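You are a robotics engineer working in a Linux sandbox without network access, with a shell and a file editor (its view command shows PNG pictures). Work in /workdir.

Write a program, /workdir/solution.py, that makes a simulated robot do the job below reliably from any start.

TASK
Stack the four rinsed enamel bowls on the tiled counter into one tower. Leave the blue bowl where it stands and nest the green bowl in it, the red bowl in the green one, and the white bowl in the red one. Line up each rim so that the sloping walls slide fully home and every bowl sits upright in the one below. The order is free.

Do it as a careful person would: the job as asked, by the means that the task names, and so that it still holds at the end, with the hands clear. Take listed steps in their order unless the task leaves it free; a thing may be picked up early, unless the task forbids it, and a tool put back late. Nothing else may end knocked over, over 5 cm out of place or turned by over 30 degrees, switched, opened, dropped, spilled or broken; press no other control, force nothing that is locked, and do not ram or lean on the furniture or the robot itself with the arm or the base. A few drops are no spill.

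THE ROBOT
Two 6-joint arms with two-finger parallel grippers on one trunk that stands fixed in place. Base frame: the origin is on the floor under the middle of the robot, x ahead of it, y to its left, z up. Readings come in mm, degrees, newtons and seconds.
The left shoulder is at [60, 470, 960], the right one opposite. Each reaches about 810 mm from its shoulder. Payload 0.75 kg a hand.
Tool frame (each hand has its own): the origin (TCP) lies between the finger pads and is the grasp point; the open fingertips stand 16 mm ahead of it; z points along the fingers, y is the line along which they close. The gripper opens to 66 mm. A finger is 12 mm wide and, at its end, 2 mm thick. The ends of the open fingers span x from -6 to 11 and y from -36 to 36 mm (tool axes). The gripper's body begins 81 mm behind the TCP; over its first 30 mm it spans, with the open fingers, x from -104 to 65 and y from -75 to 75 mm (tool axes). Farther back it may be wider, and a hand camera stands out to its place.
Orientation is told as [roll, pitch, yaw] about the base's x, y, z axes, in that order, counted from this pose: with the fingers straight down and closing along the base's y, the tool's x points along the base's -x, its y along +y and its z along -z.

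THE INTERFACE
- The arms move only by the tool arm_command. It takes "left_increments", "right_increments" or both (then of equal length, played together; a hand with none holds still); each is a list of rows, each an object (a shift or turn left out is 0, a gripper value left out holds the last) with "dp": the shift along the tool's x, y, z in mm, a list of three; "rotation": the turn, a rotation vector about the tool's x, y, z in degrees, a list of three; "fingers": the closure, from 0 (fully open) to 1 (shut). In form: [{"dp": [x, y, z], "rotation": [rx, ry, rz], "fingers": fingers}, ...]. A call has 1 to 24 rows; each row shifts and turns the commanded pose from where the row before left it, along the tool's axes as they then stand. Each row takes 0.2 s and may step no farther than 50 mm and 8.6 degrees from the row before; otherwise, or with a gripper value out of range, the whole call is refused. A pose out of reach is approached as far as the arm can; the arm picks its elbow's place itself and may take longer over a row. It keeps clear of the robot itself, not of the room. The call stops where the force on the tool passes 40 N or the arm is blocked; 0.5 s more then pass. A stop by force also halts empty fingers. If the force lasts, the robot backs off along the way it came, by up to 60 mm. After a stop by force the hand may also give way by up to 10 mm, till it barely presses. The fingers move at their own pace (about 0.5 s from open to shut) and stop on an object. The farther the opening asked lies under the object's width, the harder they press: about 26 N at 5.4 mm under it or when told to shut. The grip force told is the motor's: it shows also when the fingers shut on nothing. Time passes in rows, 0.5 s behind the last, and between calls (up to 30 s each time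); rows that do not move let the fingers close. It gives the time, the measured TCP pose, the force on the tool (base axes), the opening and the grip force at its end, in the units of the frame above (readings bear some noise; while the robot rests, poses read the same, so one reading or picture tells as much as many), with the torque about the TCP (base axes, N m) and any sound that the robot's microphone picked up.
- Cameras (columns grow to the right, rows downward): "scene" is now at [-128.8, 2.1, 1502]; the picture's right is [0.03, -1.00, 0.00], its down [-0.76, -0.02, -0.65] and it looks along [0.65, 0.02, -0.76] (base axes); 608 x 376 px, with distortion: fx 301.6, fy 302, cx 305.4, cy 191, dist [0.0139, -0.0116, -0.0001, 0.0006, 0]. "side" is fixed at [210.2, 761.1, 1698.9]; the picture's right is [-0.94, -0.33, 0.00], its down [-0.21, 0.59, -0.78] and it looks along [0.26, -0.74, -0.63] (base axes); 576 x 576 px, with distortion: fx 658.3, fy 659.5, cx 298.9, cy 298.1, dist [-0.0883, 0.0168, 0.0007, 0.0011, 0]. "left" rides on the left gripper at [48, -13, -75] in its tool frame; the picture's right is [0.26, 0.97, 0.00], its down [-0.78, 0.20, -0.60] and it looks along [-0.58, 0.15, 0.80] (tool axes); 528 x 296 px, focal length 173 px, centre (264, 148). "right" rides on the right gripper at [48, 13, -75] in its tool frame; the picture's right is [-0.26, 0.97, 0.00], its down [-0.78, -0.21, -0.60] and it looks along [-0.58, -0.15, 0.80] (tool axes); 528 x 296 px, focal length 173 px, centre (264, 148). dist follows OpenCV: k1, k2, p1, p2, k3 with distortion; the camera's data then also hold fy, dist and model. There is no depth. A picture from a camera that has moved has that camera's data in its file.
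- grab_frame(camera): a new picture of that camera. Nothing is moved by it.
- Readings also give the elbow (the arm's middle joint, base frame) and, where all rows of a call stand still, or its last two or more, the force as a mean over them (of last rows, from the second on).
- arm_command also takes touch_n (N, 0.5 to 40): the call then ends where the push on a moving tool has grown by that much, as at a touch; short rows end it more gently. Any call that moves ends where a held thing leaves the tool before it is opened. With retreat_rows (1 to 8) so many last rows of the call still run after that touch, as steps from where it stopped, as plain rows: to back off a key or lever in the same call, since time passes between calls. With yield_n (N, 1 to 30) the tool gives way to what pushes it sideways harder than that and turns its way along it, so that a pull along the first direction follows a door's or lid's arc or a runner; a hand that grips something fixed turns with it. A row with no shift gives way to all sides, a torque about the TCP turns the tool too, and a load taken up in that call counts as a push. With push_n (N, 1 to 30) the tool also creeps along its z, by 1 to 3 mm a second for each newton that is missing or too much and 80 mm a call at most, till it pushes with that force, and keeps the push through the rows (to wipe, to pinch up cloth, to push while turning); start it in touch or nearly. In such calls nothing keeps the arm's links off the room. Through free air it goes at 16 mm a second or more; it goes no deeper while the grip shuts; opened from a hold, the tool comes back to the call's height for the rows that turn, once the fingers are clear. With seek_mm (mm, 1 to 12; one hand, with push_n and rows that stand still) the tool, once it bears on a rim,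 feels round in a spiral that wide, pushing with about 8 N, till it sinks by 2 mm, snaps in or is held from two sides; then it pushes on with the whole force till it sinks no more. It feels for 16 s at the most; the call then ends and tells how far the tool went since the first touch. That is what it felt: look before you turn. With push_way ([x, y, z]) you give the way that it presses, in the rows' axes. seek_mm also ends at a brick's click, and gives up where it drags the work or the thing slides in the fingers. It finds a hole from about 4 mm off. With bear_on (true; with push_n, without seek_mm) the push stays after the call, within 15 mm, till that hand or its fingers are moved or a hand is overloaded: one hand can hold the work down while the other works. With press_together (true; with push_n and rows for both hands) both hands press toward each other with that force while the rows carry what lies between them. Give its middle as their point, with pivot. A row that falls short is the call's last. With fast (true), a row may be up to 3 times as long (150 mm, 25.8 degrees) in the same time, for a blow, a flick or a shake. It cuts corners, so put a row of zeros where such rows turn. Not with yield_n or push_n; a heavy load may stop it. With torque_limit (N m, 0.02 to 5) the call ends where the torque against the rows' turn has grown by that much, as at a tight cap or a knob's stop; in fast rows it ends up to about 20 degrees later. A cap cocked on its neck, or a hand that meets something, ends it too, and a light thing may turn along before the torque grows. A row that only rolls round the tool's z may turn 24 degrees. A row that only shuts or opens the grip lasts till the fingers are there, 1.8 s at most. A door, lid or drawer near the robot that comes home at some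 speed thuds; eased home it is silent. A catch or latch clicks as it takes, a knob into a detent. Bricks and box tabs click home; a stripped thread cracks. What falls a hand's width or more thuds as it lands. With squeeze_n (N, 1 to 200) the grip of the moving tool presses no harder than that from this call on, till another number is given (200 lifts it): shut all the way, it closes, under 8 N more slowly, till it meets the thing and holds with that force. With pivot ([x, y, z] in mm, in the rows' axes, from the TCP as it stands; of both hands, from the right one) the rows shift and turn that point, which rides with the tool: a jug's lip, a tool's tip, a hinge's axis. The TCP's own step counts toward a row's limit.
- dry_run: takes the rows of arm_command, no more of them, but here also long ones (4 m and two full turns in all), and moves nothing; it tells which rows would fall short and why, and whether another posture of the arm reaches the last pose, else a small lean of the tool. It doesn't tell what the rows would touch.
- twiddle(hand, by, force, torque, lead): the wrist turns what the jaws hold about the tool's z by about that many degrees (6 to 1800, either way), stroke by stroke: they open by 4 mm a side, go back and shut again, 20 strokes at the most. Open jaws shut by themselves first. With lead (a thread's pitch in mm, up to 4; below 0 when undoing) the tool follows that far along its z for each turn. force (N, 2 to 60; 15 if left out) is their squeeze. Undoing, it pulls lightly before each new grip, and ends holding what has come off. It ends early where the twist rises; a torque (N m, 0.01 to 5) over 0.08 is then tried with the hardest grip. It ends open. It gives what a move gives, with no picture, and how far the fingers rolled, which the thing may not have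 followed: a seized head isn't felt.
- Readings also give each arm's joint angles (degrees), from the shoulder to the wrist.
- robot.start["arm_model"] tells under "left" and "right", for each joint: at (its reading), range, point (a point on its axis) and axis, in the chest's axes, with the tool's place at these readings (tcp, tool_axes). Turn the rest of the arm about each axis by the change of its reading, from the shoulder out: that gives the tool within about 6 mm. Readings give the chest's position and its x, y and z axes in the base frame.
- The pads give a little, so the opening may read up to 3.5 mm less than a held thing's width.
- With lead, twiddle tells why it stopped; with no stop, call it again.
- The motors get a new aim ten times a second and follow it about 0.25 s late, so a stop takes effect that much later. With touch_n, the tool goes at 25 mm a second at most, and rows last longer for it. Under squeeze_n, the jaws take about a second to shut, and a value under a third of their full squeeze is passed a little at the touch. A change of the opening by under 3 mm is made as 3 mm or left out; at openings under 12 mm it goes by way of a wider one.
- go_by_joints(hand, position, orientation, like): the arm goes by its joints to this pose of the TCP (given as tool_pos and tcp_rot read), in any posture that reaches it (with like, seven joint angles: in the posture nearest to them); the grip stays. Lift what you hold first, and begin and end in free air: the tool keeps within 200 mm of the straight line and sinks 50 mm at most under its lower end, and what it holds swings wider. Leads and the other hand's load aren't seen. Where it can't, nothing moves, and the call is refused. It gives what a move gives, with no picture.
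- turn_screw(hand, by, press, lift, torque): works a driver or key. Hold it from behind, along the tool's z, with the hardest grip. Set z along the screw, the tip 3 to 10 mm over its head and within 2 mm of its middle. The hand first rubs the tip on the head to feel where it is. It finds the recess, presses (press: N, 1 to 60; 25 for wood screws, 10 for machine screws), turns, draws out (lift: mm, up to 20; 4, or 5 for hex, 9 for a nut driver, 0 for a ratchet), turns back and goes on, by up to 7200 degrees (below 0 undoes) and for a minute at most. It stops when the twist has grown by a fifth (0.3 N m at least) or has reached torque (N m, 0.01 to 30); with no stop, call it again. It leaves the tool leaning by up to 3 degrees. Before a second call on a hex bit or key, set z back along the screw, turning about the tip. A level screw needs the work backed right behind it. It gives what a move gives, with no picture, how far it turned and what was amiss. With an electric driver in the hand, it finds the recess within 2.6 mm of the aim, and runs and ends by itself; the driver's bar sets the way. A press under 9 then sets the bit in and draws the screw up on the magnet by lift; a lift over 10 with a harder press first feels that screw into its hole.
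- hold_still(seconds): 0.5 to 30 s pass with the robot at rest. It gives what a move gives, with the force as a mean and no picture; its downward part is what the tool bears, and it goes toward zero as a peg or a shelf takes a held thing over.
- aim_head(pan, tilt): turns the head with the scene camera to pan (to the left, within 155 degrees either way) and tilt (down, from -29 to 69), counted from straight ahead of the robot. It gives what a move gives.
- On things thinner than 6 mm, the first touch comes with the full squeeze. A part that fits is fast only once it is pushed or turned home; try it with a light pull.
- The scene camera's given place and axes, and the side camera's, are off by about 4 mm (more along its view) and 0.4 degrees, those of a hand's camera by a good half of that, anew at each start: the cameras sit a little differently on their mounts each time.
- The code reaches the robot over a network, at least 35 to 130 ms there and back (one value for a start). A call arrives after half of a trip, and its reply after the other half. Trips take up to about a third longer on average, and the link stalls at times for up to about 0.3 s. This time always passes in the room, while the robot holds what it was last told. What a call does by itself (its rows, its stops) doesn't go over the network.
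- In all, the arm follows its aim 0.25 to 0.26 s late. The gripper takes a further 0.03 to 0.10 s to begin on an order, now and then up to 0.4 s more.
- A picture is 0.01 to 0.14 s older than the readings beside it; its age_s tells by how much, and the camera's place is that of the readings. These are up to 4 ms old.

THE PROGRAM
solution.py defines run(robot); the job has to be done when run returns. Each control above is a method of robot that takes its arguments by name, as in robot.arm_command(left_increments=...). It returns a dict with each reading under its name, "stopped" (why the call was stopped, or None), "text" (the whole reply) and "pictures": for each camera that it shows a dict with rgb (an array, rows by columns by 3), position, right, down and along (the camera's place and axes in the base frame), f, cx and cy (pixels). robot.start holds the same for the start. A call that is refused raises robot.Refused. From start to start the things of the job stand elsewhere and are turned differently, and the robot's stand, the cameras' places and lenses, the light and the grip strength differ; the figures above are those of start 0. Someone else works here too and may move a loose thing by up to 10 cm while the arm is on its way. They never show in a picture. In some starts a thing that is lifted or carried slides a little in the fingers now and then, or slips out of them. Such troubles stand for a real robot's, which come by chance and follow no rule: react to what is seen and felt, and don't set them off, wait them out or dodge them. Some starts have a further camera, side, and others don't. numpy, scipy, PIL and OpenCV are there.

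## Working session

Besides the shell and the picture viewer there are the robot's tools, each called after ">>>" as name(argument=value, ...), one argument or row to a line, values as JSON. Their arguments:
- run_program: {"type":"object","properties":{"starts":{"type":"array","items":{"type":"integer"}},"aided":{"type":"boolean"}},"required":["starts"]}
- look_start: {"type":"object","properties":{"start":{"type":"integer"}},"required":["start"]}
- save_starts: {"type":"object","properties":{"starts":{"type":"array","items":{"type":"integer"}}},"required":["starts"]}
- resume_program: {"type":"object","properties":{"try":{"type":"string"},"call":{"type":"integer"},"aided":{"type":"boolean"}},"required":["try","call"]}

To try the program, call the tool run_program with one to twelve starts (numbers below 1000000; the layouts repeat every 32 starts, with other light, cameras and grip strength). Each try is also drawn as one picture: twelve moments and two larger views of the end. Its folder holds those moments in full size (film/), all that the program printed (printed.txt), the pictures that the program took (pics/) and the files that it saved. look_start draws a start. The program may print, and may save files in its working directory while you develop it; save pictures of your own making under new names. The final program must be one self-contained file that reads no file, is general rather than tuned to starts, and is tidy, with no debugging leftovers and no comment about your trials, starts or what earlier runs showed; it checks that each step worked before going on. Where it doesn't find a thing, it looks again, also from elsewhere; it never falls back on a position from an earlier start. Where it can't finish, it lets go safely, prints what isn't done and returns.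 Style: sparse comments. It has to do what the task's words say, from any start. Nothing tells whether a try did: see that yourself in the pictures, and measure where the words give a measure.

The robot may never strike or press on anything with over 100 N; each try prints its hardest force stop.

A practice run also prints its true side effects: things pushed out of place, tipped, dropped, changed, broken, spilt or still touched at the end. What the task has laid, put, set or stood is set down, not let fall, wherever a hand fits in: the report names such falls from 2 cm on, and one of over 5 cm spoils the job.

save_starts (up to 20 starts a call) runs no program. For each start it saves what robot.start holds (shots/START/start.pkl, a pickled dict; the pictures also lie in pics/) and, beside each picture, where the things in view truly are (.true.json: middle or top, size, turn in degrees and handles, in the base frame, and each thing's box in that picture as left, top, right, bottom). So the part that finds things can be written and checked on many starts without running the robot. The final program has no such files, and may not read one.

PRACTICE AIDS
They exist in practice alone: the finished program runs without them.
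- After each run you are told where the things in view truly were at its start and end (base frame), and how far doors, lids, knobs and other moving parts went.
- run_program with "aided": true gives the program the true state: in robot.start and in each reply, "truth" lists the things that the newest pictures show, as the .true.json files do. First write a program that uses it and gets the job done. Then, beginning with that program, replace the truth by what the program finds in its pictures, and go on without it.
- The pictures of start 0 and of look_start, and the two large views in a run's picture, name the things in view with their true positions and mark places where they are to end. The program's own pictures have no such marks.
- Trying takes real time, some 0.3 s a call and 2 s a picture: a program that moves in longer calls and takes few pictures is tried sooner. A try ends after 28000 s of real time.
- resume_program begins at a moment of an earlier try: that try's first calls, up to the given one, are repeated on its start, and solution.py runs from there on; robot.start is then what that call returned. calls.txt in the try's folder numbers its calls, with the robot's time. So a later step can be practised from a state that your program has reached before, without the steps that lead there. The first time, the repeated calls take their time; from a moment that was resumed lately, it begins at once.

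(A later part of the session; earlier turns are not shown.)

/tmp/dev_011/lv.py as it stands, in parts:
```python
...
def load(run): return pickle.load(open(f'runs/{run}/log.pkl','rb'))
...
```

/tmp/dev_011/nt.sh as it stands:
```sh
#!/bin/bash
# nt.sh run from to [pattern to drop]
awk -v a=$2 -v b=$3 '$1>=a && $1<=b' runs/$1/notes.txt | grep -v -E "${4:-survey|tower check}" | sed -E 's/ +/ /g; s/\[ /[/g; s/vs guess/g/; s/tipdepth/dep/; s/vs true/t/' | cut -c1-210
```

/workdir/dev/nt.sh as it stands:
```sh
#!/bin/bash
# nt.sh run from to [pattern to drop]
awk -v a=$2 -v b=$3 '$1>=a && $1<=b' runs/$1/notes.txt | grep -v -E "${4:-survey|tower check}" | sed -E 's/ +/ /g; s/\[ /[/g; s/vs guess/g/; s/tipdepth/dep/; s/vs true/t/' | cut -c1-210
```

>>> run_program(
  starts=[1,2,3,4,6,13,14,22],
  aided=true,
)

```text
start 1: the program ran to its end; ended at 163 s after 136 calls; force stops 0; side effects: none; picture: runs/012_start1/film.png
truly, at the start (base frame, mm): enamel bowl middle [504.0, -210.0, 951.0], turned 90.0 degrees; enamel bowl top [594.0, -34.0, 924.0], turned 4.0 degrees; enamel bowl middle [519.0, 234.0, 951.0], turned -68.0 degrees; enamel bowl top [504.0, -212.0, 924.0], turned 90.0 degrees; enamel bowl middle [525.0, -457.0, 951.0], turned 79.0 degrees; enamel bowl top [518.0, 236.0, 924.0], turned -68.0 degrees; enamel bowl middle [596.0, -34.0, 951.0], turned 4.0 degrees
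truly, at the end (base frame, mm): enamel bowl middle [590.0, -33.0, 966.0], turned 114.0 degrees; enamel bowl top [591.0, -35.0, 924.0], turned -6.0 degrees; enamel bowl middle [591.0, -37.0, 981.0], turned -86.0 degrees; enamel bowl top [591.0, -35.0, 939.0], turned 114.0 degrees; enamel bowl middle [590.0, -33.0, 996.0], turned 114.0 degrees; enamel bowl top [591.0, -35.0, 954.0], turned -86.0 degrees; pink dish cloth middle [387.0, -734.0, 921.0], its own corners [[283.0, -636.0, 921.0], [287.0, -833.0, 921.0], [486.0, -829.0, 921.0], [481.0, -632.0, 921.0]], 100% lying open; stove oven dial middle [390.0, 658.0, 833.0], turned to 0.0 degrees (shut 0.0, open 260.0); stove front right knob middle [390.0, 814.0, 833.0], turned to 0.0 degrees (shut 0.0, open 160.0)
truly, parts that move: stove oven dial turns from 0 (shut) to 260 (open) degrees: 0 at the start, 0 to 0 on the way, 0 at the end; stove front right knob turns from 0 (shut) to 160 (open) degrees: 0 at the start, 0 to 0 on the way, 0 at the end; left hot plate heat dial turns from 210 (shut) to 0 (open) degrees: 210 at the start, 210 to 210 on the way, 210 at the end; blender speed dial turns from 0 (shut) to 110 (open) degrees: 0 at the start, 0 to 0 on the way, 0 at the end; dish cabinet left drawer slides from 0 (shut) to 312 (open) mm: 0 at the start, 0 to 0 on the way, 0 at the end; right hot plate heat dial turns from 210 (shut) to 0 (open) degrees: 210 at the start, 210 to 210 on the way, 210 at the end; dish cabinet right drawer slides from 0 (shut) to 312 (open) mm: 0 at the start, 0 to 0 on the way, 0 at the end
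Setback: the red bowl slid in the fingers.
All four bowls are nested.

start 2: the program ran to its end; ended at 170 s after 141 calls; force stops 0; side effects: none; picture: runs/012_start2/film.png
truly, at the start (base frame, mm): enamel bowl middle [543.0, -241.0, 951.0], turned 128.0 degrees; enamel bowl top [617.0, 25.0, 924.0], turned -6.0 degrees; enamel bowl middle [508.0, 230.0, 951.0], turned -153.0 degrees; enamel bowl top [544.0, -243.0, 924.0], turned 128.0 degrees; enamel bowl middle [529.0, -478.0, 951.0], turned 11.0 degrees; enamel bowl top [510.0, 231.0, 924.0], turned -153.0 degrees; stove oven dial middle [390.0, 657.0, 833.0], turned to 0.0 degrees (shut 0.0, open 260.0); enamel bowl middle [619.0, 25.0, 951.0], turned -6.0 degrees
truly, at the end (base frame, mm): enamel bowl middle [623.0, 22.0, 966.0], turned -170.0 degrees; enamel bowl top [625.0, 22.0, 924.0], turned -10.0 degrees; enamel bowl middle [624.0, 21.0, 981.0], turned -130.0 degrees; enamel bowl top [625.0, 22.0, 939.0], turned -170.0 degrees; enamel bowl middle [626.0, 24.0, 996.0], turned 70.0 degrees; enamel bowl top [625.0, 22.0, 954.0], turned -130.0 degrees; pink dish cloth middle [387.0, -734.0, 921.0], its own corners [[283.0, -636.0, 921.0], [287.0, -833.0, 921.0], [486.0, -829.0, 921.0], [481.0, -632.0, 921.0]], 100% lying open; stove oven dial middle [390.0, 657.0, 833.0], turned to 0.0 degrees (shut 0.0, open 260.0); stove front right knob middle [391.0, 814.0, 833.0], turned to 0.0 degrees (shut 0.0, open 160.0)
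truly, parts that move: stove oven dial turns from 0 (shut) to 260 (open) degrees: 0 at the start, 0 to 0 on the way, 0 at the end; stove front right knob turns from 0 (shut) to 160 (open) degrees: 0 at the start, 0 to 0 on the way, 0 at the end; left hot plate heat dial turns from 210 (shut) to 0 (open) degrees: 210 at the start, 210 to 210 on the way, 210 at the end; right hot plate heat dial turns from 210 (shut) to 0 (open) degrees: 210 at the start, 210 to 210 on the way, 210 at the end; dish cabinet right drawer slides from 0 (shut) to 312 (open) mm: 0 at the start, 0 to 0 on the way, 0 at the end; blender speed dial turns from 0 (shut) to 110 (open) degrees: 0 at the start, 0 to 0 on the way, 0 at the end; dish cabinet left drawer slides from 0 (shut) to 312 (open) mm: 0 at the start, 0 to 0 on the way, 0 at the end
All four bowls are nested.

start 3: the program ran to its end; ended at 127 s after 108 calls; force stops 0; side effects: none; picture: runs/012_start3/film.png
truly, at the start (base frame, mm): enamel bowl middle [449.0, -212.0, 951.0], turned 80.0 degrees; enamel bowl top [560.0, 1.0, 924.0], turned -83.0 degrees; enamel bowl middle [520.0, 289.0, 951.0], turned -95.0 degrees; enamel bowl top [449.0, -214.0, 924.0], turned 80.0 degrees; enamel bowl middle [459.0, -448.0, 951.0], turned -107.0 degrees; enamel bowl top [520.0, 291.0, 924.0], turned -95.0 degrees; stove oven dial middle [340.0, 658.0, 833.0], turned to 0.0 degrees (shut 0.0, open 260.0); enamel bowl middle [560.0, -1.0, 951.0], turned -83.0 degrees
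truly, at the end (base frame, mm): enamel bowl middle [557.0, 0.0, 966.0], turned 119.0 degrees; enamel bowl top [558.0, -2.0, 924.0], turned -81.0 degrees; enamel bowl middle [557.0, -4.0, 981.0], turned -121.0 degrees; enamel bowl top [558.0, -2.0, 939.0], turned 119.0 degrees; enamel bowl middle [559.0, -4.0, 996.0], turned -81.0 degrees; enamel bowl top [558.0, -2.0, 954.0], turned -121.0 degrees; pink dish cloth middle [337.0, -734.0, 921.0], its own corners [[233.0, -636.0, 921.0], [237.0, -833.0, 921.0], [436.0, -829.0, 921.0], [431.0, -632.0, 921.0]], 100% lying open; stove oven dial middle [340.0, 658.0, 833.0], turned to 0.0 degrees (shut 0.0, open 260.0)
truly, parts that move: stove oven dial turns from 0 (shut) to 260 (open) degrees: 0 at the start, 0 to 0 on the way, 0 at the end; stove front right knob turns from 0 (shut) to 160 (open) degrees: 0 at the start, 0 to 0 on the way, 0 at the end; blender speed dial turns from 0 (shut) to 110 (open) degrees: 0 at the start, 0 to 0 on the way, 0 at the end; left hot plate heat dial turns from 210 (shut) to 0 (open) degrees: 210 at the start, 210 to 210 on the way, 210 at the end; dish cabinet left drawer slides from 0 (shut) to 312 (open) mm: 0 at the start, 0 to 0 on the way, 0 at the end; right hot plate heat dial turns from 210 (shut) to 0 (open) degrees: 210 at the start, 210 to 210 on the way, 210 at the end; dish cabinet right drawer slides from 0 (shut) to 312 (open) mm: 0 at the start, 0 to 0 on the way, 0 at the end
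All four bowls are nested.

start 4: the program ran to its end; ended at 161 s after 137 calls; force stops 0; side effects: none; picture: runs/012_start4/film.png
truly, at the start (base frame, mm): enamel bowl middle [499.0, -215.0, 951.0], turned 78.0 degrees; enamel bowl top [532.0, 0.0, 924.0], turned -86.0 degrees; enamel bowl middle [589.0, 256.0, 951.0], turned 125.0 degrees; enamel bowl top [499.0, -217.0, 924.0], turned 78.0 degrees; enamel bowl middle [541.0, -481.0, 951.0], turned -118.0 degrees; enamel bowl top [590.0, 254.0, 924.0], turned 125.0 degrees; enamel bowl middle [532.0, -2.0, 951.0], turned -86.0 degrees
truly, at the end (base frame, mm): enamel bowl middle [535.0, 0.0, 966.0], turned 77.0 degrees; enamel bowl top [534.0, -2.0, 924.0], turned -83.0 degrees; enamel bowl middle [533.0, 0.0, 981.0], turned 117.0 degrees; enamel bowl top [534.0, -2.0, 939.0], turned 77.0 degrees; enamel bowl middle [535.0, -5.0, 996.0], turned -83.0 degrees; enamel bowl top [534.0, -2.0, 954.0], turned 117.0 degrees; pink dish cloth middle [337.0, -734.0, 921.0], its own corners [[233.0, -636.0, 921.0], [237.0, -833.0, 921.0], [436.0, -829.0, 921.0], [431.0, -632.0, 921.0]], 100% lying open; stove oven dial middle [340.0, 657.0, 833.0], turned to 0.0 degrees (shut 0.0, open 260.0); stove front right knob middle [341.0, 814.0, 833.0], turned to 0.0 degrees (shut 0.0, open 160.0)
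truly, parts that move: stove oven dial turns from 0 (shut) to 260 (open) degrees: 0 at the start, 0 to 0 on the way, 0 at the end; stove front right knob turns from 0 (shut) to 160 (open) degrees: 0 at the start, 0 to 0 on the way, 0 at the end; left hot plate heat dial turns from 210 (shut) to 0 (open) degrees: 210 at the start, 210 to 210 on the way, 210 at the end; blender speed dial turns from 0 (shut) to 110 (open) degrees: 0 at the start, 0 to 0 on the way, 0 at the end; dish cabinet left drawer slides from 0 (shut) to 312 (open) mm: 0 at the start, 0 to 0 on the way, 0 at the end; right hot plate heat dial turns from 210 (shut) to 0 (open) degrees: 210 at the start, 210 to 210 on the way, 210 at the end; dish cabinet right drawer slides from 0 (shut) to 312 (open) mm: 0 at the start, 0 to 0 on the way, 0 at the end
Setback: stopped in row 3 (right hand): the held thing left the tool; the commanded pose is now the measured one.
All four bowls are nested.

start 6: the program ran to its end; ended at 237 s after 216 calls; force stops 0; side effects: none; picture: runs/012_start6/film.png
truly, at the start (base frame, mm): enamel bowl middle [663.0, -192.0, 951.0], turned 27.0 degrees; enamel bowl top [635.0, 29.0, 924.0], turned -172.0 degrees; enamel bowl middle [556.0, 216.0, 951.0], turned 10.0 degrees; enamel bowl top [661.0, -193.0, 924.0], turned 27.0 degrees; enamel bowl middle [575.0, -403.0, 951.0], turned 176.0 degrees; enamel bowl top [554.0, 216.0, 924.0], turned 10.0 degrees; pink dish cloth middle [437.0, -734.0, 921.0], its own corners [[333.0, -636.0, 921.0], [337.0, -833.0, 921.0], [536.0, -829.0, 921.0], [531.0, -632.0, 921.0]], 100% lying open; stove oven dial middle [440.0, 657.0, 833.0], turned to 0.0 degrees (shut 0.0, open 260.0)
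truly, at the end (base frame, mm): enamel bowl middle [631.0, 21.0, 966.0], turned 110.0 degrees; enamel bowl top [631.0, 19.0, 924.0], turned -170.0 degrees; enamel bowl middle [633.0, 20.0, 981.0], turned 30.0 degrees; enamel bowl top [632.0, 19.0, 939.0], turned 110.0 degrees; enamel bowl middle [630.0, 17.0, 997.0], turned -130.0 degrees; enamel bowl top [632.0, 19.0, 954.0], turned 30.0 degrees; pink dish cloth middle [437.0, -734.0, 921.0], its own corners [[333.0, -636.0, 921.0], [337.0, -833.0, 921.0], [536.0, -829.0, 921.0], [531.0, -632.0, 921.0]], 100% lying open; stove oven dial middle [440.0, 657.0, 833.0], turned to 0.0 degrees (shut 0.0, open 260.0)
truly, parts that move: stove oven dial turns from 0 (shut) to 260 (open) degrees: 0 at the start, 0 to 0 on the way, 0 at the end; left hot plate heat dial turns from 210 (shut) to 0 (open) degrees: 210 at the start, 210 to 210 on the way, 210 at the end; right hot plate heat dial turns from 210 (shut) to 0 (open) degrees: 210 at the start, 210 to 210 on the way, 210 at the end; dish cabinet right drawer slides from 0 (shut) to 312 (open) mm: 0 at the start, 0 to 0 on the way, 0 at the end; blender speed dial turns from 0 (shut) to 110 (open) degrees: 0 at the start, 0 to 0 on the way, 0 at the end; dish cabinet left drawer slides from 0 (shut) to 312 (open) mm: 0 at the start, 0 to 0 on the way, 0 at the end
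Setback: the white bowl slid in the fingers.
All four bowls are nested.

start 13: the program ran to its end; ended at 243 s after 212 calls; force stops 0; side effects: none; picture: runs/012_start13/film.png
truly, at the start (base frame, mm): enamel bowl middle [516.0, -195.0, 951.0], turned -97.0 degrees; enamel bowl top [631.0, 86.0, 924.0], turned -10.0 degrees; enamel bowl middle [604.0, 331.0, 951.0], turned -57.0 degrees; enamel bowl top [516.0, -193.0, 924.0], turned -97.0 degrees; enamel bowl middle [541.0, -495.0, 951.0], turned -32.0 degrees; enamel bowl middle [633.0, 85.0, 951.0], turned -10.0 degrees
truly, at the end (base frame, mm): enamel bowl middle [647.0, 76.0, 966.0], turned -9.0 degrees; enamel bowl middle [647.0, 75.0, 981.0], turned -49.0 degrees; enamel bowl top [645.0, 77.0, 939.0], turned -9.0 degrees; enamel bowl middle [645.0, 78.0, 998.0], turned 70.0 degrees; enamel bowl top [645.0, 77.0, 955.0], turned -49.0 degrees; pink dish cloth middle [387.0, -734.0, 921.0], its own corners [[283.0, -636.0, 921.0], [287.0, -833.0, 921.0], [486.0, -829.0, 921.0], [481.0, -632.0, 921.0]], 100% lying open; stove oven dial middle [390.0, 657.0, 833.0], turned to 0.0 degrees (shut 0.0, open 260.0); stove front right knob middle [391.0, 814.0, 833.0], turned to 0.0 degrees (shut 0.0, open 160.0)
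truly, parts that move: stove oven dial turns from 0 (shut) to 260 (open) degrees: 0 at the start, 0 to 0 on the way, 0 at the end; stove front right knob turns from 0 (shut) to 160 (open) degrees: 0 at the start, 0 to 0 on the way, 0 at the end; left hot plate heat dial turns from 210 (shut) to 0 (open) degrees: 210 at the start, 210 to 210 on the way, 210 at the end; right hot plate heat dial turns from 210 (shut) to 0 (open) degrees: 210 at the start, 210 to 210 on the way, 210 at the end; dish cabinet right drawer slides from 0 (shut) to 312 (open) mm: 0 at the start, 0 to 0 on the way, 0 at the end; blender speed dial turns from 0 (shut) to 110 (open) degrees: 0 at the start, 0 to 0 on the way, 0 at the end; dish cabinet left drawer slides from 0 (shut) to 312 (open) mm: 0 at the start, 0 to 0 on the way, 0 at the end
All four bowls are nested.

start 14: the program ran to its end; ended at 211 s after 166 calls; force stops 0; side effects: none; picture: runs/012_start14/film.png
truly, at the start (base frame, mm): enamel bowl middle [450.0, -223.0, 951.0], turned -88.0 degrees; enamel bowl top [469.0, 73.0, 924.0], turned 102.0 degrees; enamel bowl middle [525.0, 270.0, 951.0], turned -82.0 degrees; enamel bowl top [450.0, -221.0, 924.0], turned -88.0 degrees; enamel bowl middle [394.0, -406.0, 951.0], turned 85.0 degrees; enamel bowl top [525.0, 272.0, 924.0], turned -82.0 degrees; enamel bowl middle [469.0, 75.0, 951.0], turned 102.0 degrees; blender speed dial middle [662.0, 150.0, 975.0], turned to 0.0 degrees (shut 0.0, open 110.0); left hot plate heat dial middle [639.0, -160.0, 959.0], turned to 210.0 degrees (shut 210.0, open 0.0)
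truly, at the end (base frame, mm): enamel bowl middle [469.0, 61.0, 966.0], turned -70.0 degrees; enamel bowl top [468.0, 63.0, 924.0], turned 90.0 degrees; enamel bowl middle [467.0, 61.0, 981.0], turned -110.0 degrees; enamel bowl top [468.0, 63.0, 939.0], turned -70.0 degrees; enamel bowl middle [468.0, 65.0, 997.0], turned 90.0 degrees; enamel bowl top [468.0, 63.0, 954.0], turned -110.0 degrees; pink dish cloth middle [287.0, -734.0, 921.0], its own corners [[183.0, -636.0, 921.0], [187.0, -833.0, 921.0], [386.0, -829.0, 921.0], [381.0, -632.0, 921.0]], 100% lying open; stove oven dial middle [290.0, 658.0, 833.0], turned to 0.0 degrees (shut 0.0, open 260.0); stove front right knob middle [290.0, 814.0, 833.0], turned to 0.0 degrees (shut 0.0, open 160.0); right hot plate heat dial middle [639.0, -380.0, 959.0], turned to 210.0 degrees (shut 210.0, open 0.0)
truly, parts that move: blender speed dial turns from 0 (shut) to 110 (open) degrees: 0 at the start, 0 to 0 on the way, 0 at the end; left hot plate heat dial turns from 210 (shut) to 0 (open) degrees: 210 at the start, 210 to 210 on the way, 210 at the end; right hot plate heat dial turns from 210 (shut) to 0 (open) degrees: 210 at the start, 210 to 210 on the way, 210 at the end; stove oven dial turns from 0 (shut) to 260 (open) degrees: 0 at the start, 0 to 0 on the way, 0 at the end; stove front right knob turns from 0 (shut) to 160 (open) degrees: 0 at the start, 0 to 0 on the way, 0 at the end; dish cabinet left drawer slides from 0 (shut) to 312 (open) mm: 0 at the start, 0 to 0 on the way, 0 at the end; dish cabinet right drawer slides from 0 (shut) to 312 (open) mm: 0 at the start, 0 to 0 on the way, 0 at the end
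Setback: stopped in row 6 (right hand): the held thing left the tool; the commanded pose is now the measured one.
Setback: the white bowl slid in the fingers.
Setback: stopped in row 4 (right hand): the held thing left the tool; the commanded pose is now the measured one.
All four bowls are nested.

start 22: the program ran to its end; ended at 354 s after 283 calls; force stops 0; side effects: none; picture: runs/012_start22/film.png
truly, at the start (base frame, mm): enamel bowl middle [581.0, -191.0, 951.0], turned -20.0 degrees; enamel bowl top [657.0, 60.0, 924.0], turned -55.0 degrees; enamel bowl middle [584.0, 343.0, 951.0], turned -105.0 degrees; enamel bowl top [579.0, -190.0, 924.0], turned -20.0 degrees; enamel bowl middle [653.0, -404.0, 951.0], turned -87.0 degrees; enamel bowl top [585.0, 345.0, 924.0], turned -105.0 degrees; pink dish cloth middle [437.0, -734.0, 921.0], its own corners [[333.0, -636.0, 921.0], [337.0, -833.0, 921.0], [536.0, -829.0, 921.0], [531.0, -632.0, 921.0]], 100% lying open
truly, at the end (base frame, mm): enamel bowl middle [660.0, 63.0, 966.0], turned 9.0 degrees; enamel bowl top [658.0, 63.0, 924.0], turned -71.0 degrees; enamel bowl middle [658.0, 60.0, 983.0], turned -111.0 degrees; enamel bowl top [658.0, 63.0, 939.0], turned 9.0 degrees; enamel bowl middle [150.0, 460.0, 31.0], turned -20.0 degrees; enamel bowl top [661.0, 62.0, 957.0], turned -111.0 degrees; pink dish cloth middle [437.0, -734.0, 921.0], its own corners [[333.0, -636.0, 921.0], [337.0, -833.0, 921.0], [536.0, -829.0, 921.0], [531.0, -632.0, 921.0]], 100% lying open; stove oven dial middle [440.0, 658.0, 833.0], turned to 0.0 degrees (shut 0.0, open 260.0)
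truly, parts that move: stove oven dial turns from 0 (shut) to 260 (open) degrees: 0 at the start, 0 to 0 on the way, 0 at the end; left hot plate heat dial turns from 210 (shut) to 0 (open) degrees: 210 at the start, 210 to 210 on the way, 210 at the end; right hot plate heat dial turns from 210 (shut) to 0 (open) degrees: 210 at the start, 210 to 210 on the way, 210 at the end; dish cabinet right drawer slides from 0 (shut) to 312 (open) mm: 0 at the start, 0 to 0 on the way, 0 at the end; blender speed dial turns from 0 (shut) to 110 (open) degrees: 0 at the start, 0 to 0 on the way, 0 at the end; dish cabinet left drawer slides from 0 (shut) to 312 (open) mm: 0 at the start, 0 to 0 on the way, 0 at the end; stove front right knob turns from 0 (shut) to 160 (open) degrees: 0 at the start, 0 to 0 on the way, 0 at the end
Setback: stopped in row 4 (left hand): the held thing left the tool; the commanded pose is now the measured one.
Setback: the white bowl is not seen standing where it was.
Setback: the white bowl is not found.
Setback: the white bowl is not found.
Setback: the white bowl is not found.
Setback: the white bowl is not seen standing where it was.
Setback: the white bowl is not found.
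Setback: the white bowl is not seen standing where it was.
Setback: the white bowl is not found.
Not nested: white.
```

```bash
cd /workdir && for r in runs/012_*; do echo $r; grep -h -E 'HEAD|TROUBLE' $r/notes.txt | sed -E 's/ +/ /g; s/stopped in row//; s/the commanded.*//; s/\([0-9-]+,[0-9-]+,/(/g' | cut -c1-130; grep -h 'tower check' $r/notes.txt | awk '{printf "%s ",$4}'; echo; done
```

```text
runs/012_start1
 57.1 HEAD green 13 rise -1.8 tilt 2.1 TRUE (997 t1 y33)
 79.2 TROUBLE the red bowl slid in the fingers
125.5 HEAD red 31 rise -4.2 tilt 1.3 TRUE (996 t0 y34) (1011 t0 y34)
163.3 HEAD white 42 rise -0.8 tilt 1.2 TRUE (996 t0 y34) (1011 t0 y34) (1026 t0 y34)
0.00 0.00 0.00 0.00 0.00 0.00 0.00 
runs/012_start13
 88.2 HEAD green 22 rise 14.7 tilt 5.5 TRUE (1011 t3 y8)
115.2 HEAD green 28 rise 0.5 tilt 3.3 TRUE (997 t2 y29)
149.2 HEAD red 39 rise -0.7 tilt 1.7 TRUE (996 t0 y31) (1013 t3 y31)
243.2 HEAD white 64 rise 4.0 tilt 2.6 TRUE (996 t0 y31) (1011 t0 y31) (1028 t2 y30)
0.00 0.00 0.01 0.01 0.00 0.00 0.00 0.00 0.00 0.03 
runs/012_start14
 51.6 HEAD green 11 rise -2.5 tilt 2.1 TRUE (996 t0 y7)
 86.3 HEAD red 22 rise -5.1 tilt 0.9 TRUE (996 t0 y8) (1011 t1 y8)
106.0 TROUBLE  6 (right hand): the held thing left the tool; 
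131.2 TROUBLE the white bowl slid in the fingers
160.7 TROUBLE  4 (right hand): the held thing left the tool; 
210.4 HEAD white 53 rise 3.2 tilt 2.6 TRUE (996 t0 y10) (1011 t0 y10) (1027 t1 y10)
0.00 0.01 0.00 0.02 0.00 0.00 0.00 0.00 0.01 
runs/012_start2
 63.5 HEAD green 16 rise -2.0 tilt 1.7 TRUE (996 t1 y31)
 99.0 HEAD red 27 rise -4.2 tilt 1.3 TRUE (996 t0 y29) (1011 t0 y29)
169.9 HEAD white 46 rise 0.0 tilt 0.8 TRUE (996 t0 y30) (1011 t0 y30) (1026 t0 y30)
0.00 0.00 0.00 0.01 0.00 0.01 0.00 0.00 0.00 0.00 
runs/012_start22
 63.8 HEAD green 16 rise -1.5 tilt 3.2 TRUE (996 t0 y15)
106.7 HEAD red 29 rise -0.5 tilt 4.3 TRUE (996 t0 y15) (1014 t4 y14)
149.7 TROUBLE  4 (left hand): the held thing left the tool; 
178.5 TROUBLE the white bowl is not seen standing where it was
209.4 TROUBLE the white bowl is not found
236.4 TROUBLE the white bowl is not found
263.2 TROUBLE the white bowl is not found
277.6 TROUBLE the white bowl is not seen standing where it was
308.6 TROUBLE the white bowl is not found
322.9 TROUBLE the white bowl is not seen standing where it was
354.1 TROUBLE the white bowl is not found
0.00 0.00 0.00 0.03 0.00 0.03 0.00 0.00 0.02 
runs/012_start3
 48.6 HEAD green 12 rise -2.6 tilt 1.2 TRUE (996 t0 y39)
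 82.8 HEAD red 23 rise -4.4 tilt 0.7 TRUE (996 t0 y39) (1011 t0 y39)
126.9 HEAD white 36 rise 0.2 tilt 0.8 TRUE (996 t0 y39) (1011 t0 y39) (1026 t0 y39)
0.00 0.00 0.00 0.01 0.00 0.00 
runs/012_start4
 33.0 TROUBLE  3 (right hand): the held thing left the tool; 
 72.9 HEAD green 19 rise -2.9 tilt 3.2 TRUE (996 t0 y39)
115.8 HEAD red 32 rise -3.4 tilt 1.2 TRUE (996 t0 y1) (1011 t0 y1)
161.2 HEAD white 45 rise 1.5 tilt 0.4 TRUE (996 t0 y37) (1011 t0 y37) (1026 t0 y37)
0.00 0.00 0.00 0.00 0.00 0.00 0.00 
runs/012_start6
 74.3 HEAD green 18 rise -1.2 tilt 4.1 TRUE (997 t2 y29)
124.8 HEAD red 33 rise -3.2 tilt 1.4 TRUE (996 t1 y31) (1012 t1 y31)
146.7 TROUBLE the white bowl slid in the fingers
237.0 HEAD white 61 rise 0.8 tilt 2.9 TRUE (996 t0 y30) (1011 t0 y30) (1027 t1 y30)
0.00 0.00 0.00 0.00 0.00 0.01 0.00 0.04 0.05 
```

```bash
cd /workdir && for r in runs/012_*; do grep -h -E 'SEAT' $r/notes.txt | sed -E 's/ +/ /g; s/\[ /[/g; s/\([0-9-]+,[0-9-]+,/(/g; s/lag.*TRUE//' | cut -c1-130; done; dev/nt.sh 012_start22 106 180
```

```text
 48.4 SEAT green az -6 [0.6 -0.6 -0.9] tilt 1.3  (981 t0 y33) (997 t1 y33)
117.2 SEAT red az -7 [-2.2 0.4 0.8] tilt 1.0  (981 t0 y34) (996 t0 y34) (1012 t1 y34)
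153.9 SEAT white az -6 [-1.2 0.5 1.6] tilt 0.6  (981 t0 y34) (996 t0 y34) (1011 t0 y34) (1026 t0 y34)
 79.8 SEAT green az 12 [-0.6 -3.7 16.8] tilt 3.8  (981 t0 y32) (1011 t3 y9)
106.6 SEAT green az 32 [0.1 -1.7 2.3] tilt 2.1  (981 t0 y30) (998 t4 y30)
140.7 SEAT red az 32 [3.4 -1.7 0.9] tilt 1.0  (981 t0 y31) (996 t0 y31) (1013 t3 y31)
234.7 SEAT white az 31 [0.6 -1.7 -0.7] tilt 2.6  (981 t0 y31) (996 t0 y31) (1011 t1 y31) (1028 t3 y31)
 42.6 SEAT green az 7 [-1. -1.9 3.1] tilt 0.5  (981 t0 y7) (996 t1 y7)
 77.7 SEAT red az 7 [2.9 1. 1.4] tilt 0.9  (981 t0 y8) (996 t0 y8) (1011 t1 y8)
202.1 SEAT white az 7 [-0.1 -0.9 1.3] tilt 1.4  (981 t0 y10) (996 t0 y10) (1011 t0 y10) (1027 t2 y10)
 54.8 SEAT green az 31 [4.1 -0.3 1. ] tilt 1.8  (981 t0 y31) (997 t1 y31)
 90.2 SEAT red az 31 [1. 2. 2.] tilt 0.5  (981 t1 y29) (996 t1 y29) (1012 t1 y29)
161.0 SEAT white az 30 [1.8 -1.2 -0.9] tilt 2.0  (981 t0 y31) (996 t0 y31) (1011 t0 y31) (1027 t1 y31)
 55.2 SEAT green az 10 [-0.4 -5.7 10.9] tilt 2.0  (981 t0 y16) (1000 t2 y14)
 98.3 SEAT red az 12 [-0.1 -2.4 6.4] tilt 4.7  (981 t0 y15) (996 t0 y15) (1015 t5 y15)
 40.3 SEAT green az -3 [0.4 -1.4 2.8] tilt 0.5  (981 t0 y39) (996 t0 y39)
 74.5 SEAT red az -2 [-2.6 -2.5 8.1] tilt 1.6  (983 t3 y0) (998 t3 y0) (1015 t1 y0)
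118.8 SEAT white az -3 [-1.7 0.1 1.1] tilt 0.7  (981 t0 y39) (996 t0 y39) (1011 t0 y39) (1026 t0 y39)
 64.3 SEAT green az -1 [-1.5 0.9 4.8] tilt 2.0  (981 t0 y39) (996 t0 y39)
107.4 SEAT red az -0 [-1. -2.7 7. ] tilt 2.2  (982 t2 y1) (997 t2 y1) (1015 t3 y1)
152.5 SEAT white az -1 [0.4 3. 1.8] tilt 0.9  (981 t0 y36) (996 t0 y36) (1011 t0 y36) (1027 t1 y36)
 65.4 SEAT green az 35 [5.5 -3.4 5.6] tilt 4.7  (981 t1 y33) (1000 t6 y34)
115.9 SEAT red az 32 [1.3 1.9 4.1] tilt 1.3  (981 t0 y31) (997 t1 y31) (1014 t2 y31)
228.4 SEAT white az 32 [0.5 -2.8 3.9] tilt 6.2  (982 t2 y32) (997 t3 y32) (1013 t3 y32) (1031 t5 y31)
106.7 HEAD red 29 rise -0.5 tilt 4.3 TRUE (654,56,996 t0 y15) (656,55,1014 t4 y14)
107.9 PLAN white right lean 38 dist 641 relay [528. -32. 981.] front 482.0
112.2 look 31 white g [-5.2 5.8 1.4] n [0.5 2.3] sup 82 dep -48.7 gap 40.0 | t [2.8 6.8 1.4] tilt 0 yaw 33.0
113.9 look 32 white g [-0.8 0.9 -0.5] n [-0.8 0.2] sup 50 dep 5.8 gap 40.0 | t [2.5 10.3 0.1] tilt 0 yaw 33.0
114.8 grip white az -39 miss [1.7 -3.5 0. ] d 475 J [23.9 40.3 116.9]
116.3 pinch gap 3.0
117.3 look 33 white g [5. 3.5 -1.9] n [4.5 0.7] sup 50 dep 14.3 gap 3.0 | t [5.5 10.1 -1. ] tilt 5 yaw 38.0
121.8 look 35 white g [-0.6 -0.1 -0.9] n [0.8 1.2] sup 53 dep 13.6 gap 3.0 | t [-0.8 9. -0.5] tilt 3 yaw 34.0
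122.8 stage 45 lag [-1.1 -3.7 -12.2] off [-1.1 -3.9 31.7] [-16.1, -14.0, -8.0] d 521 J [20. 51.1 121.1]
123.9 stage 18 lag [-2.7 -2.8 -11.6] off [-1.7 1.2 5.7] [-15.5, -12.8, -4.6] d 522 J [21.8 51.3 120.6]
125.2 stage 2 lag [-0.8 1. 4.9] off [2. 4.4 -5. ] [3.8, 4.5, 11.2] d 516 J [24. 47. 117.1]
126.7 set down lag [0.8 2.3 14.5]
135.0 PLAN white left lean 53 dist 730 relay None front 482.0
138.9 look 38 red g [-9.8 -15.2 -4.2] n [-7.7 -3.6] sup 72 dep -73.7 gap 24.4 | t [2.5 -5.1 -7.2] tilt 4 yaw 14.0
142.2 look 39 white g [-12.7 -21.1 -15.4] n [2.4 -0.8] sup 73 dep -65.1 gap 40.3 | t [-10.4 -12.6 -15.4] tilt 0 yaw 34.0
144.2 look 40 white g [-0.4 -1.3 -0.9] n [-0.6 0.9] sup 73 dep 3.3 gap 40.3 | t [-7.6 -15.1 -13.4] tilt 0 yaw 34.0
145.1 grip white az -3 miss [1.4 1.8 -0.2] d 532 J [43.2 39.2 96.3]
146.3 pinch gap 3.3
147.4 look 41 white g [2.4 6.2 1.6] n [3.1 1.6] sup 61 dep 15.6 gap 3.0 | t [-4.2 -12.9 -12.9] tilt 3 yaw 39.0
149.7 TROUBLE stopped in row 4 (left hand): the held thing left the tool; the commanded pose is now the measured one
173.5 PLAN white right lean 54 dist 646 relay [528. -24. 981.] front 482.0
178.5 look 49 white g [-18.9 24.8 3.9] n [16.5 39.4] sup 22 dep 9.2 gap 40.3 | t [173.4 -280.4 -11.1] tilt 0 yaw 9.0
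178.5 TROUBLE the white bowl is not seen standing where it was
```

View /workdir/runs/012_start22/film.png

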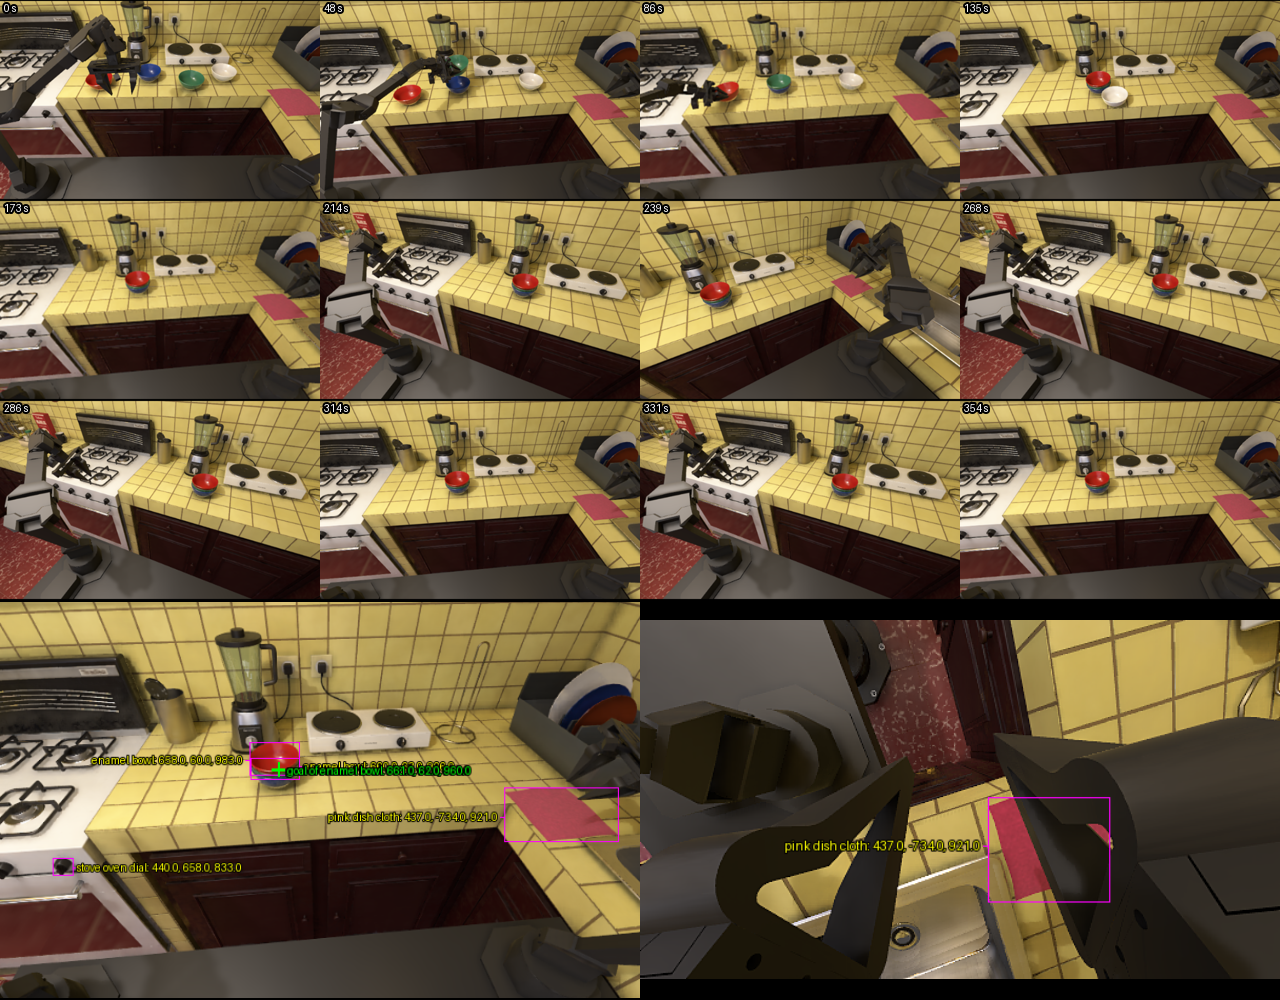

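```bash
cd /workdir && head -5 runs/012_start22/calls.txt | cut -c1-300; python - <<'EOF'
import sys; sys.path.insert(0,'dev')
from lv import *
for run in ['012_start1','012_start4','012_start6','012_start14','012_start22','011_start0']:
    L=load(run); print(run); out=[]
    for i,e in enumerate(L):
        st=e['state']
        for side in ('left','right'):
            if st[side+'_finger_gap']<8 and e['cam']==side:
                out.append('%.0f:%s %.1f/%.0fN z%.0f'%(st['clock'],e.get('colour','')[:1],st[side+'_finger_gap'],st[side+'_finger_force'],st[side+'_tool_pos'][2]))
    print('  '+' | '.join(out))
EOF
```

```text
1 3.4 s arm_command
2 6.8 s arm_command
3 7.9 s aim_head
4 8.0 s grab_frame
5 9.2 s arm_command
012_start1
  39:g 3.5/26N z1004 | 42:g 3.5/26N z1092 | 48:g 3.5/26N z991 | 77:r 3.2/26N z1011 | 79:r 3.2/26N z1026 | 107:r 3.2/26N z989 | 110:r 3.2/26N z1108 | 117:r 3.2/26N z1004 | 141:w 3.2/26N z1005 | 144:w 3.2/26N z1022 | 147:w 3.2/26N z1122 | 154:w 3.5/26N z1020
012_start4
  30:g 3.1/33N z1000 | 31:g 3.1/33N z1017 | 53:g 3.1/33N z1002 | 54:g 3.1/34N z1014 | 58:g 3.1/33N z1088 | 64:g 3.4/33N z991 | 96:r 3.6/32N z997 | 97:r 3.6/33N z1016 | 101:r 3.1/33N z1111 | 107:r 3.1/33N z1010 | 139:w 3.6/33N z1002 | 142:w 3.6/33N z1017 | 146:w 3.6/33N z1118 | 152:w 3.6/33N z1018
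012_start6
  26:g 3.6/25N z987 | 29:g 3.6/24N z984 | 56:g 3.8/24N z979 | 59:g 3.6/24N z1085 | 65:g 3.2/24N z998 | 104:r 3.6/24N z998 | 106:r 3.4/24N z1011 | 109:r 3.2/24N z1100 | 116:r 3.2/24N z1015 | 143:w 3.2/24N z996 | 147:w 3.2/24N z1009 | 218:w 3.4/24N z1001 | 221:w 3.2/24N z1094 | 228:w 3.2/24N z1028
012_start14
  32:g 3.0/33N z1016 | 36:g 3.0/33N z1088 | 43:g 3.0/33N z998 | 66:r 3.0/33N z1015 | 68:r 3.0/33N z1018 | 71:r 3.0/33N z1114 | 78:r 3.4/33N z1016 | 103:w 3.0/32N z1021 | 128:w 3.0/32N z1019 | 131:w 3.0/33N z1025 | 158:w 3.0/33N z1008 | 191:w 3.0/33N z1003 | 195:w 3.0/32N z1122 | 202:w 3.0/33N z1033
012_start22
  17:g 3.0/33N z996 | 19:g 3.0/33N z1015 | 45:g 3.0/33N z988 | 48:g 3.0/33N z1091 | 55:g 3.3/33N z985 | 86:r 3.3/33N z990 | 88:r 3.3/34N z1006 | 92:r 3.0/33N z1099 | 98:r 3.3/33N z1005 | 117:w 3.0/32N z999 | 122:w 3.0/33N z1013 | 147:w 3.0/33N z984
011_start0
  20:g 3.2/26N z999 | 21:g 3.2/26N z1018 | 46:g 3.2/26N z1006 | 48:g 3.2/26N z1082 | 55:g 3.2/27N z992 | 78:r 4.0/26N z1010 | 79:r 4.0/26N z1028 | 82:r 4.0/26N z1089 | 88:r 4.0/26N z1022 | 112:w 3.2/26N z1007 | 116:w 3.2/26N z1027 | 118:w 3.2/26N z1115 | 125:w 3.2/26N z1022
```

```bash
cd /workdir && dev/nt.sh 012_start1 66 84 'survey|tower check|stage'; echo; dev/nt.sh 012_start4 22 50 'survey|tower check|stage'; echo; dev/nt.sh 012_start6 138 150 'survey|tower check|stage'; echo; dev/nt.sh 012_start14 98 200 'survey|tower check|stage|PLAN|grip|red'
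```

```text
 67.2 pinch gap 5.3
 71.6 look 17 red g [0.9 -7.8 4.1] n [-1.7 3.6] sup 83 dep -50.7 gap 40.5 | t [5.3 -10.8 -1.2] tilt 0 yaw 12.0
 73.4 look 18 red g [0.7 -0.9 1.9] n [0.5 -0.2] sup 48 dep 8.0 gap 40.5 | t [4. -7.7 -2.2] tilt 0 yaw 12.0
 74.4 grip red az -1 miss [-0.9 -0.1 0. ] d 425 J [37.8 53.4 85.2]
 75.5 pinch gap 3.2
 76.7 look 19 red g [2.4 -11.5 -2. ] n [2.6 -3.1] sup 39 dep 11.7 gap 3.2 | t [5.7 -9.4 -2.5] tilt 4 yaw 4.0
 79.2 look 21 red g [17.6 15.2 -10.9] n [1.1 9. ] sup 35 dep 3.6 gap 3.2 | t [24.3 13.7 -17.6] tilt 5 yaw 7.0
 79.2 TROUBLE the red bowl slid in the fingers

 24.4 look 4 green g [3.1 -3.1 -5.3] n [0.7 0.1] sup 75 dep -57.1 gap 39.8 | t [-2.6 8.3 -11.7] tilt 0 yaw 39.0
 26.3 look 5 green g [-2.5 1.2 1.2] n [-0.3 0.1] sup 74 dep 8.2 gap 39.8 | t [-4.2 9.6 -9.6] tilt 0 yaw 39.0
 27.3 grip green az 3 miss [1.8 1.2 -0.3] d 399 J [48. 49.9 73.1]
 28.5 pinch gap 3.1
 29.7 look 6 green g [3.8 2.6 -4.1] n [3.9 0.5] sup 68 dep 11.5 gap 3.1 | t [-1.7 9.8 -10. ] tilt 5 yaw 1.0
 31.0 look 8 green g [0.4 1.1 -0.6] n [1.2 -0.6] sup 66 dep 11.1 gap 3.1 | t [-1.9 9.5 -9.3] tilt 2 yaw 1.0
 33.0 TROUBLE stopped in row 3 (right hand): the held thing left the tool; the commanded pose is now the measured one
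 40.1 PLAN green right lean 43 dist 672 relay None front 384.0
 44.0 look 10 blue g [-4.9 0.2 -12.8] n [-1.1 3.6] sup 58 dep -73.4 gap 24.0 | t [1.3 2.2 -12.8] tilt 0 yaw 34.0
 47.5 look 11 green g [-8. 5.6 -9.6] n [-1.6 -0.2] sup 79 dep -66.2 gap 40.0 | t [-1.6 7.6 -9.6] tilt 0 yaw 1.0
 49.6 look 12 green g [-1.3 2.2 1.7] n [0.2 -0.6] sup 66 dep 8.7 gap 40.0 | t [-5.1 9.6 -9.6] tilt 0 yaw 1.0

138.2 look 37 white g [5.4 2.6 0.1] n [0.4 -0.2] sup 82 dep -48.9 gap 40.0 | t [-0.6 5.9 -9.4] tilt 0 yaw 20.0
139.9 look 38 white g [-0.4 1.7 2. ] n [-0.2 0.1] sup 55 dep 8.6 gap 40.0 | t [-0.5 7.3 -6.8] tilt 0 yaw 20.0
140.9 grip white az -18 miss [0.4 -4. -0.5] d 438 J [36.5 57. 87.8]
142.1 pinch gap 3.2
143.1 look 39 white g [-0.1 3.5 -1.3] n [4.2 0.6] sup 53 dep 16.0 gap 3.2 | t [2.4 6.3 -7.6] tilt 4 yaw 23.0
146.7 look 41 white g [2.6 0.6 -10.5] n [1.6 0.7] sup 56 dep 6.6 gap 3.2 | t [2.8 -3.3 -9.8] tilt 3 yaw 34.0
146.7 TROUBLE the white bowl slid in the fingers

 99.7 look 26 white g [1.9 -0.2 2.5] n [-0.1 0.3] sup 67 dep 10.7 gap 40.3 | t [3.2 1.4 4.3] tilt 0 yaw 5.0
102.0 pinch gap 3.0
103.3 look 27 white g [-0.4 0.3 -2.9] n [2.7 -1.9] sup 77 dep 11.3 gap 3.0 | t [5.1 0.7 2.8] tilt 4 yaw 2.0
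122.1 look 31 white g [-1.5 1. -0.1] n [-0.4 -2.6] sup 79 dep -50.8 gap 39.9 | t [1.2 2.9 -0.1] tilt 0 yaw 0.0
124.0 look 32 white g [0.7 0.7 1.2] n [-0.5 0.1] sup 76 dep 7.9 gap 39.9 | t [1.4 0.7 2.4] tilt 0 yaw 0.0
126.3 pinch gap 3.0
127.6 look 33 white g [3.9 4.6 -2.8] n [3.2 0.3] sup 66 dep 12.2 gap 3.0 | t [3.8 1.2 0.7] tilt 3 yaw 4.0
131.2 look 35 white g [1.9 -0.2 -10.4] n [2. 0.3] sup 77 dep 3.8 gap 3.0 | t [3.1 -1.3 2.5] tilt 3 yaw 29.0
131.2 TROUBLE the white bowl slid in the fingers
135.8 set down lag [-0.2 1.3 12.9]
152.6 look 38 white g [-4.4 -5.2 0.7] n [0.3 -0.7] sup 77 dep -49.9 gap 39.9 | t [1.3 -0.5 0.7] tilt 0 yaw 29.0
154.5 look 39 white g [0.8 -0.1 0.7] n [-0.3 -0.4] sup 75 dep 6.7 gap 39.9 | t [2.5 -1.4 1.9] tilt 0 yaw 29.0
156.9 pinch gap 3.0
158.2 look 40 white g [-0.8 2.9 -1.3] n [3. 1.3] sup 67 dep 13.9 gap 3.0 | t [3.6 -0.3 1.2] tilt 3 yaw 30.0
175.8 look 44 white g [3.5 -2.1 5.6] n [-1.6 -0.3] sup 71 dep -49.8 gap 40.3 | t [7.2 1.1 5.6] tilt 0 yaw 24.0
177.8 look 45 white g [3.1 2.3 -0.4] n [0.3 0.9] sup 70 dep 3.5 gap 40.3 | t [8.5 3. 3.4] tilt 0 yaw 24.0
180.1 pinch gap 5.7
185.5 look 46 white g [0.3 2. -5.5] n [0. -2.4] sup 70 dep -63.8 gap 39.9 | t [7. 8.1 -1.9] tilt 0 yaw 22.0
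187.6 look 47 white g [3.5 2.3 -0. ] n [0.5 0.4] sup 67 dep 7.5 gap 39.9 | t [10.5 7.2 -2.3] tilt 0 yaw 22.0
190.0 pinch gap 3.0
191.2 look 48 white g [0.5 -10.5 0.4] n [-0.2 -1.8] sup 44 dep 14.6 gap 3.0 | t [8.9 5.1 -1.6] tilt 2 yaw 14.0
195.2 look 50 white g [1. 0.5 0.4] n [1.8 -0.6] sup 52 dep 16.0 gap 3.0 | t [5.2 -0.7 5.4] tilt 4 yaw 11.0
```

```bash
cd /workdir && for r in 012_start4 012_start14 012_start22 011_start0; do echo $r; grep -E 'TROUBLE|survey (white|green)' runs/$r/notes.txt | sed -E 's/ +/ /g' | cut -c1-70 | head -14 | tr '\n' ';'; echo; done; python dev/lv.py 012_start1:19,21
```

```text
012_start4
 8.0 survey white [ 549.9 -479.6 981. ] 0.97; 8.0 survey green [ 507.5 -216.4 981. ] 0.91; 33.0 TROUBLE stopped in row 3 (right hand): the held thing left the t; 40.1 survey white [ 549.6 -480. 981. ] 0.97; 40.1 survey green [ 429.1 -171.1 981. ] 0.95; 74.1 survey white [ 549.6 -480. 981. ] 0.97; 74.1 survey green [537. 0.6 996. ] 0.99;117.0 survey white [ 549.4 -480.6 981. ] 0.97;
012_start14
 8.0 survey green [ 455.8 -220.4 981. ] 0.90; 8.0 survey white [ 395.8 -406.2 981. ] 1.00; 53.0 survey white [ 404. -421.8 981. ] 1.00; 53.0 survey green [468.2 71.6 996. ] 0.99; 87.7 survey white [ 404. -421.8 981. ] 1.00;106.0 TROUBLE stopped in row 6 (right hand): the held thing left the t;112.8 survey white [ 398.4 -358.2 981. ] 1.00;131.2 TROUBLE the white bowl slid in the fingers;143.8 survey white [445.4 -99.4 981. ] 0.99;160.7 TROUBLE stopped in row 4 (right hand): the held thing left the t;168.5 survey white [402.2 -88. 981. ] 1.00;
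012_start22
 7.9 survey green [ 585.8 -186.4 981. ] 0.90; 7.9 survey white [ 660.8 -400.8 981. ] 0.82; 32.6 survey green [538.1 -37.3 981. ] 0.94; 32.6 survey white [ 660.8 -400.8 981. ] 0.82; 65.0 survey green [659. 62.6 996. ] 0.97; 65.0 survey white [ 660.8 -400.8 981. ] 0.82;107.9 survey white [ 660.8 -400.8 981. ] 0.82;135.0 survey white [536.8 -28. 981. ] 0.94;149.7 TROUBLE stopped in row 4 (left hand): the held thing left the to;158.1 survey white [ 831.3 -289.3 981. ] 0.55;159.6 survey white [ 832.5 -287.3 981. ] 0.53;161.4 survey white [ 827.4 -294.3 981. ] 0.56;162.9 survey white [ 832.2 -291. 981. ] 0.55;166.8 survey white [ 830.8 -287.5 981. ] 0.60;
011_start0
 7.8 survey green [ 570.6 -193.3 981. ] 0.96; 7.8 survey white [ 597.4 -490. 981. ] 0.98; 24.0 TROUBLE stopped in row 7 (right hand): the held thing left the t; 31.6 survey green [ 501.8 -130.9 981. ] 0.96; 31.6 survey white [ 597.4 -490. 981. ] 0.98; 65.7 survey green [508.6 19.8 996. ] 0.98; 65.7 survey white [ 597.4 -490. 981. ] 0.98; 97.7 survey white [ 597.2 -490.6 981. ] 0.98;
```

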